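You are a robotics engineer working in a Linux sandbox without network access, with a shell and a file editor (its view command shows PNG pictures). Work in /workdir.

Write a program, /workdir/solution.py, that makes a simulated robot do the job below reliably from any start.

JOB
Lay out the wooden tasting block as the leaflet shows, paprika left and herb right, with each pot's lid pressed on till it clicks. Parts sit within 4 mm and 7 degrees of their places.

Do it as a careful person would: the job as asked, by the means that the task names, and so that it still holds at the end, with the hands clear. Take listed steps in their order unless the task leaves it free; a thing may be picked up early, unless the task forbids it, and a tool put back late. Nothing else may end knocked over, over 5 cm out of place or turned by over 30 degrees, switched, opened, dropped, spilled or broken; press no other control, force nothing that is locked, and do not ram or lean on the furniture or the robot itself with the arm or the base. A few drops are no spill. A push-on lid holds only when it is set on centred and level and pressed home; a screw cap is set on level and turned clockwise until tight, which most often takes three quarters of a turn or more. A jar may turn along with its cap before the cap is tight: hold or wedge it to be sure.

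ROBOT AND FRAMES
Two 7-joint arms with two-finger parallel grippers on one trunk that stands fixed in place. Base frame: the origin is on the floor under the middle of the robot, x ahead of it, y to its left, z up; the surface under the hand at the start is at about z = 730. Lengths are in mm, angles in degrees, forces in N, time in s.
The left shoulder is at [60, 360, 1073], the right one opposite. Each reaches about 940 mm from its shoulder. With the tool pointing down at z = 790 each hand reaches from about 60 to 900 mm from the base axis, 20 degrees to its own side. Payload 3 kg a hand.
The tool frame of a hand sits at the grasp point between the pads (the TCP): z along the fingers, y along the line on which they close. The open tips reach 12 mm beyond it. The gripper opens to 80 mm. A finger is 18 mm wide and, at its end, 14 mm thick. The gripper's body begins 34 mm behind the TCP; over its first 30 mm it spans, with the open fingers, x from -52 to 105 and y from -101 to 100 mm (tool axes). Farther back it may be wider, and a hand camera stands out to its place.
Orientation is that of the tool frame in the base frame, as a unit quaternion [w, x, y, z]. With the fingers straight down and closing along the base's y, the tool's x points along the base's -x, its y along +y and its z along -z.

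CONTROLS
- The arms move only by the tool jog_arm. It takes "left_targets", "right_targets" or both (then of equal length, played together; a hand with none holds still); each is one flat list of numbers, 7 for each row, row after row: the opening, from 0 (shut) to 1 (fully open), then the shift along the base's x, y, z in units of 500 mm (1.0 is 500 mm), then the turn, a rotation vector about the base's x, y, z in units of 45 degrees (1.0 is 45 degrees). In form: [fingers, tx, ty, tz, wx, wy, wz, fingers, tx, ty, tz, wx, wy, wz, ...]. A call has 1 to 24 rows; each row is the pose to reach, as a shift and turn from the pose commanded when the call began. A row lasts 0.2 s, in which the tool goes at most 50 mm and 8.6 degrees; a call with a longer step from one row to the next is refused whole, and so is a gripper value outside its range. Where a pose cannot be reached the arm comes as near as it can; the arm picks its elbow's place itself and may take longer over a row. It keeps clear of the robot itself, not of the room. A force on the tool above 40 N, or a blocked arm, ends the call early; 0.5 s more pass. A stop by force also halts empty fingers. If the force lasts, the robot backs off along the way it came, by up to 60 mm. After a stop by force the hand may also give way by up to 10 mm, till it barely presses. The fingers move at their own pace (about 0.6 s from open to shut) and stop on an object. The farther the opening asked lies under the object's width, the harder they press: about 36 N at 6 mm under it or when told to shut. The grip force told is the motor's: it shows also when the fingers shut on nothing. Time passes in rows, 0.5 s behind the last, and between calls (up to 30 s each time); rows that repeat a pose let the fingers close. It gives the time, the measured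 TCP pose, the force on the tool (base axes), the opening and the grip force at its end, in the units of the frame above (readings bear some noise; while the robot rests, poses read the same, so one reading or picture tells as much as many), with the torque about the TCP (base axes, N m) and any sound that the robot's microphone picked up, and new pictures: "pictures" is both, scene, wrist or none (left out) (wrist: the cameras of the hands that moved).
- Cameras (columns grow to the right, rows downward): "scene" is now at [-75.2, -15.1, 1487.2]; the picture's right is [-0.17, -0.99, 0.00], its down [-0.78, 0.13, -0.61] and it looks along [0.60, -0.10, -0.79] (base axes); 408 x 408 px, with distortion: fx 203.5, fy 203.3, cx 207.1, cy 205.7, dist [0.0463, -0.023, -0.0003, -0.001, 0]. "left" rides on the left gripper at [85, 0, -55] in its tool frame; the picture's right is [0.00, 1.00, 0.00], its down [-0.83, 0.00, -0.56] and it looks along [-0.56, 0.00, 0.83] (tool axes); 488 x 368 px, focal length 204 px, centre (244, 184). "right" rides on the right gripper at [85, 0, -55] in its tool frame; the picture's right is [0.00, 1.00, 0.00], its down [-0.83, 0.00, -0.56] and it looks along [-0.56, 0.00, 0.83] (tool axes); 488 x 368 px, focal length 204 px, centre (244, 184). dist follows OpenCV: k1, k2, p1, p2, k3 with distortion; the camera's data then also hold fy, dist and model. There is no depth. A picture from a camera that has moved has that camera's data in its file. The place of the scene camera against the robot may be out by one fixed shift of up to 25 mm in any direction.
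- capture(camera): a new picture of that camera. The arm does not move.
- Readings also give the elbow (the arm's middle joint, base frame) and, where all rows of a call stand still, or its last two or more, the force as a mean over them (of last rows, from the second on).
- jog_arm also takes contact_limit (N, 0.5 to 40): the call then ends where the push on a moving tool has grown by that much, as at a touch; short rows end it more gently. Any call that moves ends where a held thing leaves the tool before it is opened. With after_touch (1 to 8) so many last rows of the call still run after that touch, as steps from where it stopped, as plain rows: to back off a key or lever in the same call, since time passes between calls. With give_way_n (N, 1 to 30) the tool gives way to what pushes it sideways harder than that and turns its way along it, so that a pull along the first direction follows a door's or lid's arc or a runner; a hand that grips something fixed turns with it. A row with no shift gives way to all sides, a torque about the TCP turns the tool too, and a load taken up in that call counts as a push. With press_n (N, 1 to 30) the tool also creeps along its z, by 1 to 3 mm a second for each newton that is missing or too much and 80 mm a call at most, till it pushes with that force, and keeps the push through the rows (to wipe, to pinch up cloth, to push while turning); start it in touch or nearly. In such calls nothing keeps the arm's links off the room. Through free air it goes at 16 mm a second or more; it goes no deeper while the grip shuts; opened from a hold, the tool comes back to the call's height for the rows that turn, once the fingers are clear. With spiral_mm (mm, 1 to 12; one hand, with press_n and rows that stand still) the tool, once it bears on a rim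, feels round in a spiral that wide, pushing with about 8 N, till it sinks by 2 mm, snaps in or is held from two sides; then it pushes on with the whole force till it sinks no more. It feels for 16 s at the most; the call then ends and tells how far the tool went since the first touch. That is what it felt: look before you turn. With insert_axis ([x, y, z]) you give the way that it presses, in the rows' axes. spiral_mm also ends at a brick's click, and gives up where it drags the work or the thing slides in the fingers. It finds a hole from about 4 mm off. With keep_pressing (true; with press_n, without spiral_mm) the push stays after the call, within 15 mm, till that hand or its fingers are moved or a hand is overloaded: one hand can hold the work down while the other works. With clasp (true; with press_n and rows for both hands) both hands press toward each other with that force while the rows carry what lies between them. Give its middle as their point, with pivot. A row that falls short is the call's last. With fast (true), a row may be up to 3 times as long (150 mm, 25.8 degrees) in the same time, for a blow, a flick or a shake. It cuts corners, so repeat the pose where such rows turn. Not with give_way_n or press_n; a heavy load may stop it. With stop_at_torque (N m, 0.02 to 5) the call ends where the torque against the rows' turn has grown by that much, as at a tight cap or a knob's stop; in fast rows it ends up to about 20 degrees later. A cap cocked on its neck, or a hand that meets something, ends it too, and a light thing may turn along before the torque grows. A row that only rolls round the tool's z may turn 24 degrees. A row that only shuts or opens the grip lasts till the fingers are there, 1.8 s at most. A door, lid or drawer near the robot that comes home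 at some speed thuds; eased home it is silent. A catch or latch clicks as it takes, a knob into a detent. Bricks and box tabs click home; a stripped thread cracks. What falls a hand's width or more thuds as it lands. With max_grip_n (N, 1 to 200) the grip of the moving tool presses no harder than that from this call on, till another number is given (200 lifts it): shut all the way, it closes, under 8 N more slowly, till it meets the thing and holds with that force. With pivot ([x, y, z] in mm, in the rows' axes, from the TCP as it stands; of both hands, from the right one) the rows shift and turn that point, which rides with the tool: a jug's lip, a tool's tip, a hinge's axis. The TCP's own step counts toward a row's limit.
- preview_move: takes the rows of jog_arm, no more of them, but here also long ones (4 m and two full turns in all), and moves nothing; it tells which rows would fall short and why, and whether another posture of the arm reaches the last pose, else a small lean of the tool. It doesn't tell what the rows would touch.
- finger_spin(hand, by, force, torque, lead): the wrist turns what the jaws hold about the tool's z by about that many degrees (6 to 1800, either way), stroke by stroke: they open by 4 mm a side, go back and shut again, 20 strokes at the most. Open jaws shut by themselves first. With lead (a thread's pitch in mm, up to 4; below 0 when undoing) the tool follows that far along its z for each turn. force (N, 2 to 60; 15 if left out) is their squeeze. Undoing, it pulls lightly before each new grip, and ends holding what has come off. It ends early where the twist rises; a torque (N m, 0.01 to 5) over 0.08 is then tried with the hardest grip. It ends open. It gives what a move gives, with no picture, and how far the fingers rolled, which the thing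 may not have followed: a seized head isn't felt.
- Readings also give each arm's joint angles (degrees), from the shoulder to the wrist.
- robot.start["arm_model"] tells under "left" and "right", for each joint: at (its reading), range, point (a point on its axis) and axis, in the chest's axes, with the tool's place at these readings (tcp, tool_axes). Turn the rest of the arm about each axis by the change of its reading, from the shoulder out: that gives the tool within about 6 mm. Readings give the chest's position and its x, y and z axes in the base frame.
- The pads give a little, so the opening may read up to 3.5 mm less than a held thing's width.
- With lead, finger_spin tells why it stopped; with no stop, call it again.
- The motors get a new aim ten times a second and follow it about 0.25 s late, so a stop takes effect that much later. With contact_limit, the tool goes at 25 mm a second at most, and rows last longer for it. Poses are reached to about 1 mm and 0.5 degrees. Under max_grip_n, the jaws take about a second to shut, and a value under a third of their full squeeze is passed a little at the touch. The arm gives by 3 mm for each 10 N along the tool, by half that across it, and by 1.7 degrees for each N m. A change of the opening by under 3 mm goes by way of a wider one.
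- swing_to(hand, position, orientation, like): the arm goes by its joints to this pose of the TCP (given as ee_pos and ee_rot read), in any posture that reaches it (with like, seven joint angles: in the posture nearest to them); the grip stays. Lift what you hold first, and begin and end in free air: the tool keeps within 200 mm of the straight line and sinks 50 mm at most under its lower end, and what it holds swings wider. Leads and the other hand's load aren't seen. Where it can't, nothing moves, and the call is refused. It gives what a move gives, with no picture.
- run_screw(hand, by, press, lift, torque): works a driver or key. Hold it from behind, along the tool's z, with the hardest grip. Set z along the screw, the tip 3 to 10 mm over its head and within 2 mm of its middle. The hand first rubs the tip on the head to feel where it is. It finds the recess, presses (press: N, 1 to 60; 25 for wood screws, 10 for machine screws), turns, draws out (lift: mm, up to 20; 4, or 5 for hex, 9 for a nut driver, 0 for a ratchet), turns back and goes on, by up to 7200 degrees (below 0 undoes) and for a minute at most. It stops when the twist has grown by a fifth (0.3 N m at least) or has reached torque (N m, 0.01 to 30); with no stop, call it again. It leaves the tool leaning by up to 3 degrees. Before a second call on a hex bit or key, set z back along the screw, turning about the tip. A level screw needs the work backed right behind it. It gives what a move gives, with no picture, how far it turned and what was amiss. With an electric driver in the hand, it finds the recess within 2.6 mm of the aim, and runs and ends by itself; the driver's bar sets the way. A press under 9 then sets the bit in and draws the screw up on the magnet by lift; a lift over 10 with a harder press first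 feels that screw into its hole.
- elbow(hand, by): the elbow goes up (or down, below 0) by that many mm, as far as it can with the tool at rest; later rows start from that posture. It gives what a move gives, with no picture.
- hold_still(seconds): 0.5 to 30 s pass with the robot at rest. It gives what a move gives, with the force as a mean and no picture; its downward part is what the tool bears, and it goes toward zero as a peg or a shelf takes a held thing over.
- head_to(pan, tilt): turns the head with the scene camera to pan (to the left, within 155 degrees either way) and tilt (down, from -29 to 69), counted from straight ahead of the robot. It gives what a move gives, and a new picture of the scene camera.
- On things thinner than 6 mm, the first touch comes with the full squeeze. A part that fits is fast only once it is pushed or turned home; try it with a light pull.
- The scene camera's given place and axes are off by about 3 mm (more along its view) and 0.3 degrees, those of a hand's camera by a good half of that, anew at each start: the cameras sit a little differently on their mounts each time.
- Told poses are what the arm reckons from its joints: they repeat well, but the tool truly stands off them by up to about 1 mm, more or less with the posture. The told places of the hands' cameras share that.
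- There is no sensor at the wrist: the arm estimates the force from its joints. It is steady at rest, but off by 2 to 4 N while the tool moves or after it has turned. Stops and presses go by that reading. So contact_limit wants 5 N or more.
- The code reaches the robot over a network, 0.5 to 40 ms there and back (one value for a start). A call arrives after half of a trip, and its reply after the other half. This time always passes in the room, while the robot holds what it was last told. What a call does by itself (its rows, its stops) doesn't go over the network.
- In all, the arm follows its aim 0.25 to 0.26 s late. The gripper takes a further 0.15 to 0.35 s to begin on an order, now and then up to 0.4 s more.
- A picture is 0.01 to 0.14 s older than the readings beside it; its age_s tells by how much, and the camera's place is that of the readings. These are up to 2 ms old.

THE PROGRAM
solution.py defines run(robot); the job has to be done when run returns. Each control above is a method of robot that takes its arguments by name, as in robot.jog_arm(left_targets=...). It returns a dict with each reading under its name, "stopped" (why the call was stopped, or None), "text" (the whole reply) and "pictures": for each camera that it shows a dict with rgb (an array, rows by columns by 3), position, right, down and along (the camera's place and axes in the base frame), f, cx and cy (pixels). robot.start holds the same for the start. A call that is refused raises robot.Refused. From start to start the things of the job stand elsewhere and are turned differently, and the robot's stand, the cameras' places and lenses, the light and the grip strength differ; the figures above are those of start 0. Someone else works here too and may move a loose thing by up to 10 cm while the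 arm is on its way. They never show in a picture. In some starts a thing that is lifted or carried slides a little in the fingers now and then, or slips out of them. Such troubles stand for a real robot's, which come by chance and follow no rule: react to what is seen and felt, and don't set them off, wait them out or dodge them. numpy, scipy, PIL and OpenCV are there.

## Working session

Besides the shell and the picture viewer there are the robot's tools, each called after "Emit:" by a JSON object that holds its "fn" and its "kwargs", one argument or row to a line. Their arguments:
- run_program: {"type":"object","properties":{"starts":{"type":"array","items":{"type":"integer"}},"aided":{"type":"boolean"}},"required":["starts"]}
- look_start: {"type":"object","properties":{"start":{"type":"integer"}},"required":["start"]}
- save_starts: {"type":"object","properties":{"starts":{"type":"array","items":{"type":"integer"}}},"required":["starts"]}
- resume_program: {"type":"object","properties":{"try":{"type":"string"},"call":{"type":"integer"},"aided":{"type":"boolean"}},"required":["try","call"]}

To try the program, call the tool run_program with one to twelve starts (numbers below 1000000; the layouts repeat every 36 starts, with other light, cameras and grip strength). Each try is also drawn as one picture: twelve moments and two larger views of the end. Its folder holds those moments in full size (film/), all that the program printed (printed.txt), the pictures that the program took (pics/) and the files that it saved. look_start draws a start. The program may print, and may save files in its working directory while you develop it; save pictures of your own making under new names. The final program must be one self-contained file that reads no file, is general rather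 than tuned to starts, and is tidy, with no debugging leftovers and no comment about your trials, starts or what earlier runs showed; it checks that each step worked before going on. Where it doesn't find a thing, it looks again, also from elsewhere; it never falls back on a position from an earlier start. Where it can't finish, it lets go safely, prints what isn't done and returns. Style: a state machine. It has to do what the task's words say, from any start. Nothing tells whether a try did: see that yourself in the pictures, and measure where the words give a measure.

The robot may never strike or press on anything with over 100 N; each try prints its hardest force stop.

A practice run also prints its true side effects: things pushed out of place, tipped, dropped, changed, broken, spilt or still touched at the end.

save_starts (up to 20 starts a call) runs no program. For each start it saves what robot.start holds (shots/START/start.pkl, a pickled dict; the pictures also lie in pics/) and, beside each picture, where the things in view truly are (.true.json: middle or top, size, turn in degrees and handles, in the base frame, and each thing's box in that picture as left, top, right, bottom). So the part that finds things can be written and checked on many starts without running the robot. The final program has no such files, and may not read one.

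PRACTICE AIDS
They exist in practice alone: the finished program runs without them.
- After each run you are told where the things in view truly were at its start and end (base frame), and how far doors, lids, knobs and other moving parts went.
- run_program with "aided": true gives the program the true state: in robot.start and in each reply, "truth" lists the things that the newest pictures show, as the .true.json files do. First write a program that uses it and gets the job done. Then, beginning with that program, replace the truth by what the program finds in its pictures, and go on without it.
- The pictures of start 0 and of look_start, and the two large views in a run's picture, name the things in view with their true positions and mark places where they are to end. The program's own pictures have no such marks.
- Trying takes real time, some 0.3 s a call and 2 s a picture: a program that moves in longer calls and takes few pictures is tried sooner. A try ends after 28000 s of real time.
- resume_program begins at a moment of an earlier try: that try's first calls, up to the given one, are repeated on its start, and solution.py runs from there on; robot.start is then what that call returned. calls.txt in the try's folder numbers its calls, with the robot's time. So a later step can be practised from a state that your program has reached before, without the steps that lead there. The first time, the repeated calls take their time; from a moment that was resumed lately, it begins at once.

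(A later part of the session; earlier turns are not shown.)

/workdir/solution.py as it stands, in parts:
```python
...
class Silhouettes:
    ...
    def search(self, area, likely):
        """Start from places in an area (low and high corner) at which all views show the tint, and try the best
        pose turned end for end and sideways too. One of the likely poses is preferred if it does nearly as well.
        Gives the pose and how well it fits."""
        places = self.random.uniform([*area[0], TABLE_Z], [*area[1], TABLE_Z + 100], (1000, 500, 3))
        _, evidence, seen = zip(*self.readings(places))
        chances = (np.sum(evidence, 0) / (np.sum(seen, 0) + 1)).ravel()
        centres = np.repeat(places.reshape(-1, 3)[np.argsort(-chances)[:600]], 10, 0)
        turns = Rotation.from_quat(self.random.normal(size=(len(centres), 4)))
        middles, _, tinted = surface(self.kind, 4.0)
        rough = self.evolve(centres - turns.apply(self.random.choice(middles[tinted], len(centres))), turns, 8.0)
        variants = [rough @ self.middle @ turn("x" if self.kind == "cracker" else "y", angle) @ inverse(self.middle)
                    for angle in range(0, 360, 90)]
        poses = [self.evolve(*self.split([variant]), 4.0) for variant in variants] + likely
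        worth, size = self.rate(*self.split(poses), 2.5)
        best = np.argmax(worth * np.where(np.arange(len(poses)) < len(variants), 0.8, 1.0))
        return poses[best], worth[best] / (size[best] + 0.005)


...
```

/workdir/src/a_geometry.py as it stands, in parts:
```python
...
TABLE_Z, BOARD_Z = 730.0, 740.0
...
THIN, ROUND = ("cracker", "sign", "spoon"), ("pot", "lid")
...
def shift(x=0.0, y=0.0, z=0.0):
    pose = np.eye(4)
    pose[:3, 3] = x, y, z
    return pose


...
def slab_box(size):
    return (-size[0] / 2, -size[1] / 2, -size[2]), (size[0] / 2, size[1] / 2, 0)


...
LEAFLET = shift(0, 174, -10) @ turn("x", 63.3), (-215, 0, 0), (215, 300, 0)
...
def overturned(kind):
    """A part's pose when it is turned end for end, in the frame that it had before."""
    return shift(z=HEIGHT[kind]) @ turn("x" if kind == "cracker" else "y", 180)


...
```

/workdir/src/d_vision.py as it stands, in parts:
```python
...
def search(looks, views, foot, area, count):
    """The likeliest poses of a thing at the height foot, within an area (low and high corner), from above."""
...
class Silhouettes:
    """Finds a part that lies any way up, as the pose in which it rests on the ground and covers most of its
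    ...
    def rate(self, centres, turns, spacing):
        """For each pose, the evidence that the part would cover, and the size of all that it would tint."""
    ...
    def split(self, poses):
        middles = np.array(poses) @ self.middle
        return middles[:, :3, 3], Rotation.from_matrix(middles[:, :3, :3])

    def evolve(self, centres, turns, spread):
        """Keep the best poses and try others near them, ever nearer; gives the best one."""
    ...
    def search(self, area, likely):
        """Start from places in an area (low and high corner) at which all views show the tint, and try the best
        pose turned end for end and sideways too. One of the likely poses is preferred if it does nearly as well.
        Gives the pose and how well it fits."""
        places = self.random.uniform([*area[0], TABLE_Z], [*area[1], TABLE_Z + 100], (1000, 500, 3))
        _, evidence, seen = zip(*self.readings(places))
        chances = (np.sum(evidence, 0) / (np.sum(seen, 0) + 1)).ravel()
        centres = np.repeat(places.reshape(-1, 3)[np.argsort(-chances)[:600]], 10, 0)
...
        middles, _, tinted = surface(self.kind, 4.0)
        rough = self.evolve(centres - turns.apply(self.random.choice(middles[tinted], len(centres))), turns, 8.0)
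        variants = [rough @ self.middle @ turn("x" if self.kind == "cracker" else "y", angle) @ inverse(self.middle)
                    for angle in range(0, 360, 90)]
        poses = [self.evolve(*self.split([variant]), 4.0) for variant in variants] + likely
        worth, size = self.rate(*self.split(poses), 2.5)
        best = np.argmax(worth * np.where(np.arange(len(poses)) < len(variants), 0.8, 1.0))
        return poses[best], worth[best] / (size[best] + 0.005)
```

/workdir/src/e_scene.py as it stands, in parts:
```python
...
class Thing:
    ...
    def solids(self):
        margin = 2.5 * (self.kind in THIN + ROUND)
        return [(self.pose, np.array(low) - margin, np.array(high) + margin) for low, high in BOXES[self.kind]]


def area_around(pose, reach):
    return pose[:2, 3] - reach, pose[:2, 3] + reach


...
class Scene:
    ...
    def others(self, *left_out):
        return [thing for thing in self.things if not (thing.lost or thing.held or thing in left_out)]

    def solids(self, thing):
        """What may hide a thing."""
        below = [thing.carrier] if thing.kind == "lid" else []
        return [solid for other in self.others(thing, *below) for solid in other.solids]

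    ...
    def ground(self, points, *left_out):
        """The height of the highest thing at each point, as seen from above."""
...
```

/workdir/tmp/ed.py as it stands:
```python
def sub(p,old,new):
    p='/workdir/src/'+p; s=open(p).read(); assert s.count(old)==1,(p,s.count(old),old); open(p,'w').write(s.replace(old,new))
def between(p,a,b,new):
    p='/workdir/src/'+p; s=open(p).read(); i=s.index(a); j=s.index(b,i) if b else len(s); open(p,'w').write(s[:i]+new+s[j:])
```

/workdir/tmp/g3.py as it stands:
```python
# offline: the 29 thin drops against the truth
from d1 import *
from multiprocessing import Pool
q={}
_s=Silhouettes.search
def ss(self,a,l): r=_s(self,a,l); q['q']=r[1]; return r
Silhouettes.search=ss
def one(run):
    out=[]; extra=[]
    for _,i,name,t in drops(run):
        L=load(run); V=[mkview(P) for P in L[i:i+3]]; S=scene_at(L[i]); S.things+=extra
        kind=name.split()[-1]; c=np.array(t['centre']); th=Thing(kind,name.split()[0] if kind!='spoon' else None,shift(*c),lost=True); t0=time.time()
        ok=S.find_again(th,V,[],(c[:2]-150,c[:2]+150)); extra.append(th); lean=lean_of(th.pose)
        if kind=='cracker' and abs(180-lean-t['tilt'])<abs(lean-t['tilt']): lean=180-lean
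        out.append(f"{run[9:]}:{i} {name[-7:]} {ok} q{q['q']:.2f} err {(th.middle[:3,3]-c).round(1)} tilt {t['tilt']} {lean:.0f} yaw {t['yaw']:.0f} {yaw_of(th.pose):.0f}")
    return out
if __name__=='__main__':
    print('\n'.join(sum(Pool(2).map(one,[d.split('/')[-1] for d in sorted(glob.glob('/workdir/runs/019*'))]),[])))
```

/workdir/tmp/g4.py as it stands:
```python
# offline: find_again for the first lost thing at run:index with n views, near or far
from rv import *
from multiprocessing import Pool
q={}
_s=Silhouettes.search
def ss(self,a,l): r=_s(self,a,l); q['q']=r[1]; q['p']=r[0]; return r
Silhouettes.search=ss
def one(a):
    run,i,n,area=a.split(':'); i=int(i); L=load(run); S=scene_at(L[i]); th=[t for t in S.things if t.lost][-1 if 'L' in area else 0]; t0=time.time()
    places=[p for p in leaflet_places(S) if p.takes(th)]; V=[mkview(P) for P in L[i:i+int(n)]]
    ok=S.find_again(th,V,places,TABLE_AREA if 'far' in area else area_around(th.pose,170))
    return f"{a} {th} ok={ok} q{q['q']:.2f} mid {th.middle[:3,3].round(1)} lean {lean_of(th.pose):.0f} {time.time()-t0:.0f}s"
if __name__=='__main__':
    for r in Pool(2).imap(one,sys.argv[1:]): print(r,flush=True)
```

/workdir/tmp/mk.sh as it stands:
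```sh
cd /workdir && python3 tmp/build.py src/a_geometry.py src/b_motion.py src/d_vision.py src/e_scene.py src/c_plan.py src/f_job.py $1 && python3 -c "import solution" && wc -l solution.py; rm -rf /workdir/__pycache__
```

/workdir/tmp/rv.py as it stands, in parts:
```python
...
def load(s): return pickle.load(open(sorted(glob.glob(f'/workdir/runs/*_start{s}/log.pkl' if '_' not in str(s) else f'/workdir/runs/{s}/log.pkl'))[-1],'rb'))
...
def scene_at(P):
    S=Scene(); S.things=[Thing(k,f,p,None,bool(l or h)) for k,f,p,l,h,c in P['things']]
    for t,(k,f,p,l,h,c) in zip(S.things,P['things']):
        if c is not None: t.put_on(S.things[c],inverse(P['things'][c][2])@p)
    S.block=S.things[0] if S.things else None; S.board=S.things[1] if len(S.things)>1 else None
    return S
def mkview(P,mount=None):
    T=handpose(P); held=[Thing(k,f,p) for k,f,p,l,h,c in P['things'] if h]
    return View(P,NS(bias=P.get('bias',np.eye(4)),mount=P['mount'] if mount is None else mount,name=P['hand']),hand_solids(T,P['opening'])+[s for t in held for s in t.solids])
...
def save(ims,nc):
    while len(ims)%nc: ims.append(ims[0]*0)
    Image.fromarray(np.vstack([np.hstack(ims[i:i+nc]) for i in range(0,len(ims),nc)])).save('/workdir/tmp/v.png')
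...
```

View /workdir/tmp/v.png

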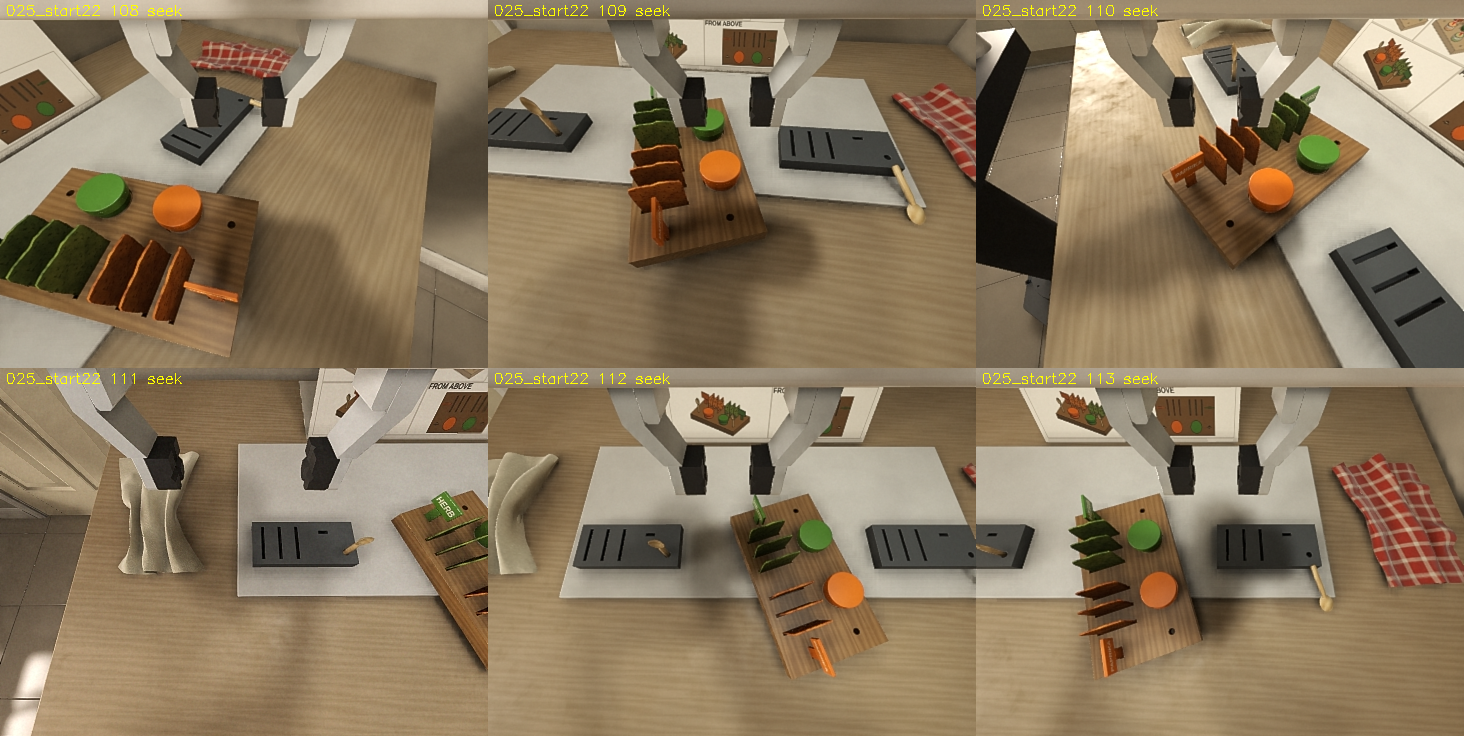

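```bash
cd /workdir/tmp; python3 - <<'E'
from ed import *
sub('d_vision.py','''        turns = Rotation.from_quat(self.random.normal(size=(len(centres), 4)))
''','''        ways_up = [(1, 1, 1, 1)] + [(0, 0, 1, 1), (1, 1, 0, 0)] * (self.kind in ROUND)
        turns = Rotation.from_quat(self.random.normal(size=(len(centres), 4)) * self.random.choice(ways_up, len(centres)))
''')
E
python3 g4.py 025_start4:61:3:near 025_start4:61:6:far 025_start4:70:3:near 025_start4:70:7:far; cat > g5.py <<'E'
from rv import *
L=load('025_start4'); S=scene_at(L[61]); th=[t for t in S.things if t.lost][0]; V=[mkview(P) for P in L[61:64]]
print([t for t in L[61]['truth'] if 'herb dip' in t['name']])
table, leaflet = (shift(z=TABLE_Z), *slab_box((4000, 4000, 10))), (S.board.pose @ LEAFLET[0], *LEAFLET[1:])
alike = [leaflet]+[solid for other in S.others(th) if other.tint == th.tint for solid in other.solids]
Z=Silhouettes('pot','herb',V,[table,leaflet,S.board_solid,*S.solids(th)],alike,lambda p:S.ground(p,th))
p=shift(820,-272,740)@overturned('pot'); print(Z.rate(*Z.split([p]),2.5)); p=Z.evolve(*Z.split([p]),2.0); print(p,Z.rate(*Z.split([p]),2.5))
p,q=Z.search(area_around(th.pose,170),[]); print(p,q,Z.rate(*Z.split([p]),2.5))
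save([np.dstack([((e[::-1,::-1]+1)*127).clip(0,255).astype(np.uint8)]*3) for e in Z.evidence],3)
E
python3 g5.py
```

```text
025_start4:61:3:near herb pot ok=False q0.03 mid [ 904.8 -346.5  753. ] lean 144 8s
025_start4:61:6:far herb pot ok=False q0.06 mid [796.1  71.4 737.3] lean 2 15s
025_start4:70:3:near herb pot ok=False q0.04 mid [ 898.7 -340.8  753.5] lean 133 8s
025_start4:70:7:far herb pot ok=False q0.06 mid [795.7  71.9 737.4] lean 3 13s
[{'name': 'herb dip pot', 'centre': [820.0, -272.0, 759.0], 'size': [44.0, 44.0, 38.0], 'yaw': -48.0, 'tilt': 180, 'foot_top_z': [740.0, 778.0]}]
(array([-0.]), array([0.01]))
[[  -0.98   -0.14    0.16  818.26]
 [  -0.13    0.99    0.04 -274.31]
 [  -0.17    0.02   -0.99  775.91]
 [   0.      0.      0.      1.  ]] (array([0.]), array([0.01]))
[[   0.23    0.96    0.15  818.68]
 [   0.97   -0.24    0.04 -274.35]
 [   0.08    0.13   -0.99  775.59]
 [   0.      0.      0.      1.  ]] 0.0560207845244471 (array([0.]), array([0.01]))
```

View /workdir/tmp/v.png

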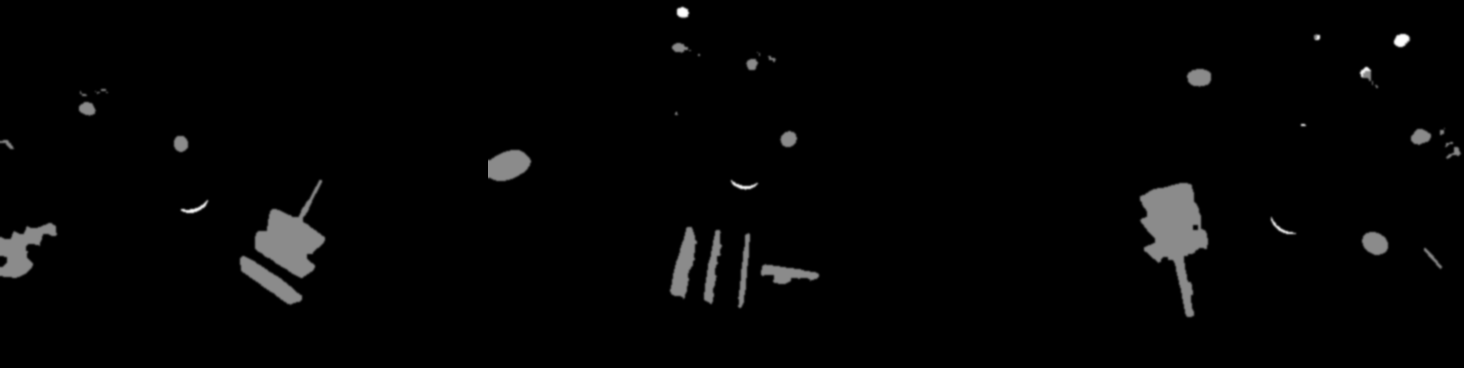

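```bash
cd /workdir/tmp; python3 - <<'E'
from ed import *
sub('d_vision.py','''        ways_up = [(1, 1, 1, 1)] + [(0, 0, 1, 1), (1, 1, 0, 0)] * (self.kind in ROUND)
        turns = Rotation.from_quat(self.random.normal(size=(len(centres), 4)) * self.random.choice(ways_up, len(centres)))
''','''        turns = Rotation.from_quat(self.random.normal(size=(len(centres), 4)))
''')
E
grep -n -B4 -A2 "fell short" ../runs/025_start7/notes.txt | sed -n 1,16p | cut -c1-230; python3 - <<'E'
import pickle,re
C=pickle.load(open('/workdir/runs/025_start7/calls.pkl','rb'))
n=[int(re.search(r'#(\d+)',l).group(1)) for l in open('/workdir/runs/025_start7/notes.txt') if 'fell short' in l][0]
for i in range(n-6,n):
    name,k,r=C[i]; print(i+1,name,{a:(b if not isinstance(b,list) else [round(x,2) for x in b[-7:]]) for a,b in k.items()}); print('   ',r.get('left_ee_pos'),r.get('left_joint angles'),r.get('stopped'),r['text'][:260].replace('\n',' | '))
E
```

```text
290- 895.5 #472     herb pot (637.8 -139.4 762.5 y-108.4 l90.1) 
291- 895.5 #472 CHOOSE pic 110
292- 895.5 #472   plan spoon left cost 106 tilt -28 from (569.4 -13.2 795.8 y-13.3 l131.7) to block (611.0 -26.8 746.0 y71.6 l0.0) spin 0 PINCH w8 at [ 0. -4. 43.]
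293- 895.5 #472 APPROACH SPOON pic 110
294: 931.5 #477   SETBACK the left hand fell short
295- 931.5 #477 RECOVER SPOON pic 111
296- 935.9 #480 CHOOSE pic 111
297- 935.9 #480   plan spoon left cost 106 tilt -28 from (569.4 -13.2 795.8 y-13.3 l131.7) to block (611.0 -26.8 746.0 y71.6 l0.0) spin 0 PINCH w8 at [ 0. -4. 43.]
298- 935.9 #480 APPROACH SPOON pic 111
299: 969.1 #485   SETBACK the left hand fell short
300- 969.1 #485 RECOVER SPOON pic 112
301- 973.5 #488 CHOOSE pic 112
302- 973.5 #488   plan spoon left cost 106 tilt -28 from (569.4 -13.2 795.8 y-13.3 l131.7) to block (611.0 -26.8 746.0 y71.6 l0.0) spin 0 PINCH w8 at [ 0. -4. 43.]
303- 973.5 #488 APPROACH SPOON pic 112
304:1008.2 #493   SETBACK the left hand fell short
305-1008.2 #493 RECOVER SPOON pic 113
472 capture {'camera': 'left'}
    None None None taken
473 jog_arm {'left_targets': [0.38, 0.0, 0.0, 0.0, 0.0, 0.0, 0.0]}
    [563.2, 22.6, 925.5] [77.5, 28.3, -46.8, 113.3, 26.9, 49.7, 47.4] None time_s: 926.7 | left_ee_pos: [563.2, 22.6, 925.5] | left_ee_rot: [0.001, -0.268, 0.963, 0.0] | left_wrist_force: [-1.5, 0.9, -0.4] | left_mean force: [-1.51, 1.01, -0.39] | left_wrist_torque: [0.37, -0.38, -0.08] | left_opening: 29.9 | left_grip_force: 0.0 | left_joint angles
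474 swing_to {'hand': 'left', 'position': [576.63, 19.67, 910.0], 'orientation': [-0.19, -0.6, 0.76, -0.15], 'like': [69.9, 31.2, -46.18, 113.07, 64.01, 56.65, 62.74]}
    [576.8, 19.4, 909.4] [71.8, 32.4, -48.4, 112.9, 65.5, 58.0, 62.3] None time_s: 928.3 | left_ee_pos: [576.8, 19.4, 909.4] | left_ee_rot: [-0.192, -0.603, 0.76, -0.149] | left_wrist_force: [-4.1, 1.9, 0.0] | left_wrist_torque: [0.25, -0.65, 0.25] | left_opening: 29.9 | left_grip_force: 0.1 | left_joint angles: [71.8, 32.4, -48.4, 112.9, 65.5, 58
475 capture {'camera': 'left'}
    None None None taken
476 jog_arm {'left_targets': [0.38, 0.0, 0.0, -0.19, 0.0, 0.0, 0.0]}
    [578.3, 20.7, 819.5] [66.0, 42.4, -41.5, 110.3, 74.9, 55.5, 54.6] None time_s: 930.5 | left_ee_pos: [578.3, 20.7, 819.5] | left_ee_rot: [-0.194, -0.602, 0.76, -0.149] | left_wrist_force: [-2.4, 4.1, 11.6] | left_wrist_torque: [0.62, -0.14, 0.15] | left_opening: 29.9 | left_grip_force: 0.3 | left_joint angles: [66.0, 42.4, -41.5, 110.3, 74.9, 5
477 jog_arm {'left_targets': [0.38, -0.0, -0.0, -0.01, 0.0, -0.01, 0.0]}
    [577.8, 21.0, 819.3] [66.2, 42.3, -41.5, 110.6, 74.9, 54.9, 54.5] None time_s: 931.5 | left_ee_pos: [577.8, 21.0, 819.3] | left_ee_rot: [-0.19, -0.602, 0.761, -0.149] | left_wrist_force: [-1.7, 7.7, 20.1] | left_wrist_torque: [0.54, 0.15, 0.16] | left_opening: 30.1 | left_grip_force: 0.4 | left_joint angles: [66.2, 42.3, -41.5, 110.6, 74.9, 54
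```

```bash
cd /workdir/tmp; python3 g3.py | awk '{print}' | cut -c1-110; cd ..; sh tmp/mk.sh tmp/dev.py
```

```text
19:16 cracker True q0.62 err [-0.7 -3.  -0.8] tilt 6 7 yaw -90 -89
19:26 cracker True q0.45 err [-1.9 -2.8  4.5] tilt 30 30 yaw -90 90
3:11 cracker True q0.93 err [-1.9 -0.2  2. ] tilt 90 89 yaw 0 -128
3:21 cracker True q0.86 err [-1.8  1.8  5.3] tilt 33 28 yaw -90 89
3:31 cracker True q0.94 err [-2.4 -0.1  2.9] tilt 90 90 yaw 67 -166
3:63 rb sign True q0.75 err [-0.5  0.8  1.3] tilt 0 0 yaw -90 90
3:73 spoon True q0.62 err [-1.1  1.7 -0.6] tilt 84 88 yaw -62 -151
4:16 cracker True q0.51 err [-1.1 -1.3  0.2] tilt 0 1 yaw -90 -90
4:26 cracker True q0.85 err [-0.9 -1.1  0.2] tilt 108 109 yaw -180 5
4:36 cracker True q0.62 err [ 0.5 -0.3 -0.1] tilt 23 23 yaw -89 -88
4:46 rb sign True q0.71 err [-0.6 -0.5  1.7] tilt 37 37 yaw -90 -89
4:56 spoon True q0.80 err [-0.9 -0.7 -1.6] tilt 0 2 yaw -90 87
6:16 cracker True q0.91 err [ 0.3  1.  -0.1] tilt 67 64 yaw -100 74
6:26 cracker True q0.48 err [-1.5  3.5  4. ] tilt 32 29 yaw -90 89
6:96 rb sign True q0.82 err [0.7 0.1 1.1] tilt 90 90 yaw 169 -11
6:106 spoon True q0.66 err [-0.1  0.  -1.3] tilt 3 5 yaw -90 78
7:11 cracker True q0.92 err [ 1.8 -0.2 -0. ] tilt 102 106 yaw -2 8
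7:21 cracker True q0.54 err [ 0.3 -1.3  2.3] tilt 35 31 yaw 72 72
7:31 cracker True q0.93 err [ 2.3 -0.3  1.3] tilt 107 110 yaw 14 22
7:41 ka sign True q0.74 err [ 1.6 -0.1 -1.1] tilt 0 2 yaw -91 88
7:51 spoon True q0.74 err [-0.3  0.8 -0.1] tilt 92 95 yaw 77 -103
8:11 cracker True q0.86 err [-0.4 -0.9 -0.1] tilt 2 3 yaw -68 -70
8:21 cracker True q0.92 err [-0.  -1.4  3.5] tilt 90 86 yaw 120 -16
8:28 cracker True q0.90 err [-0.2  0.1 -1.2] tilt 91 92 yaw -151 -5
8:35 cracker True q0.92 err [-0.5 -0.4  0. ] tilt 90 85 yaw 135 -45
8:42 cracker True q0.93 err [-74.  -90.7   0.9] tilt 90 92 yaw -97 175
8:49 ka sign True q0.73 err [ 0.1 -0.8  0.1] tilt 118 119 yaw 133 -49
8:59 spoon True q0.62 err [-0.7 -0.5  4.1] tilt 90 92 yaw -132 -133
8:66 spoon True q0.63 err [-1.2  0.6  2.7] tilt 92 93 yaw 12 11
1956 solution.py
```

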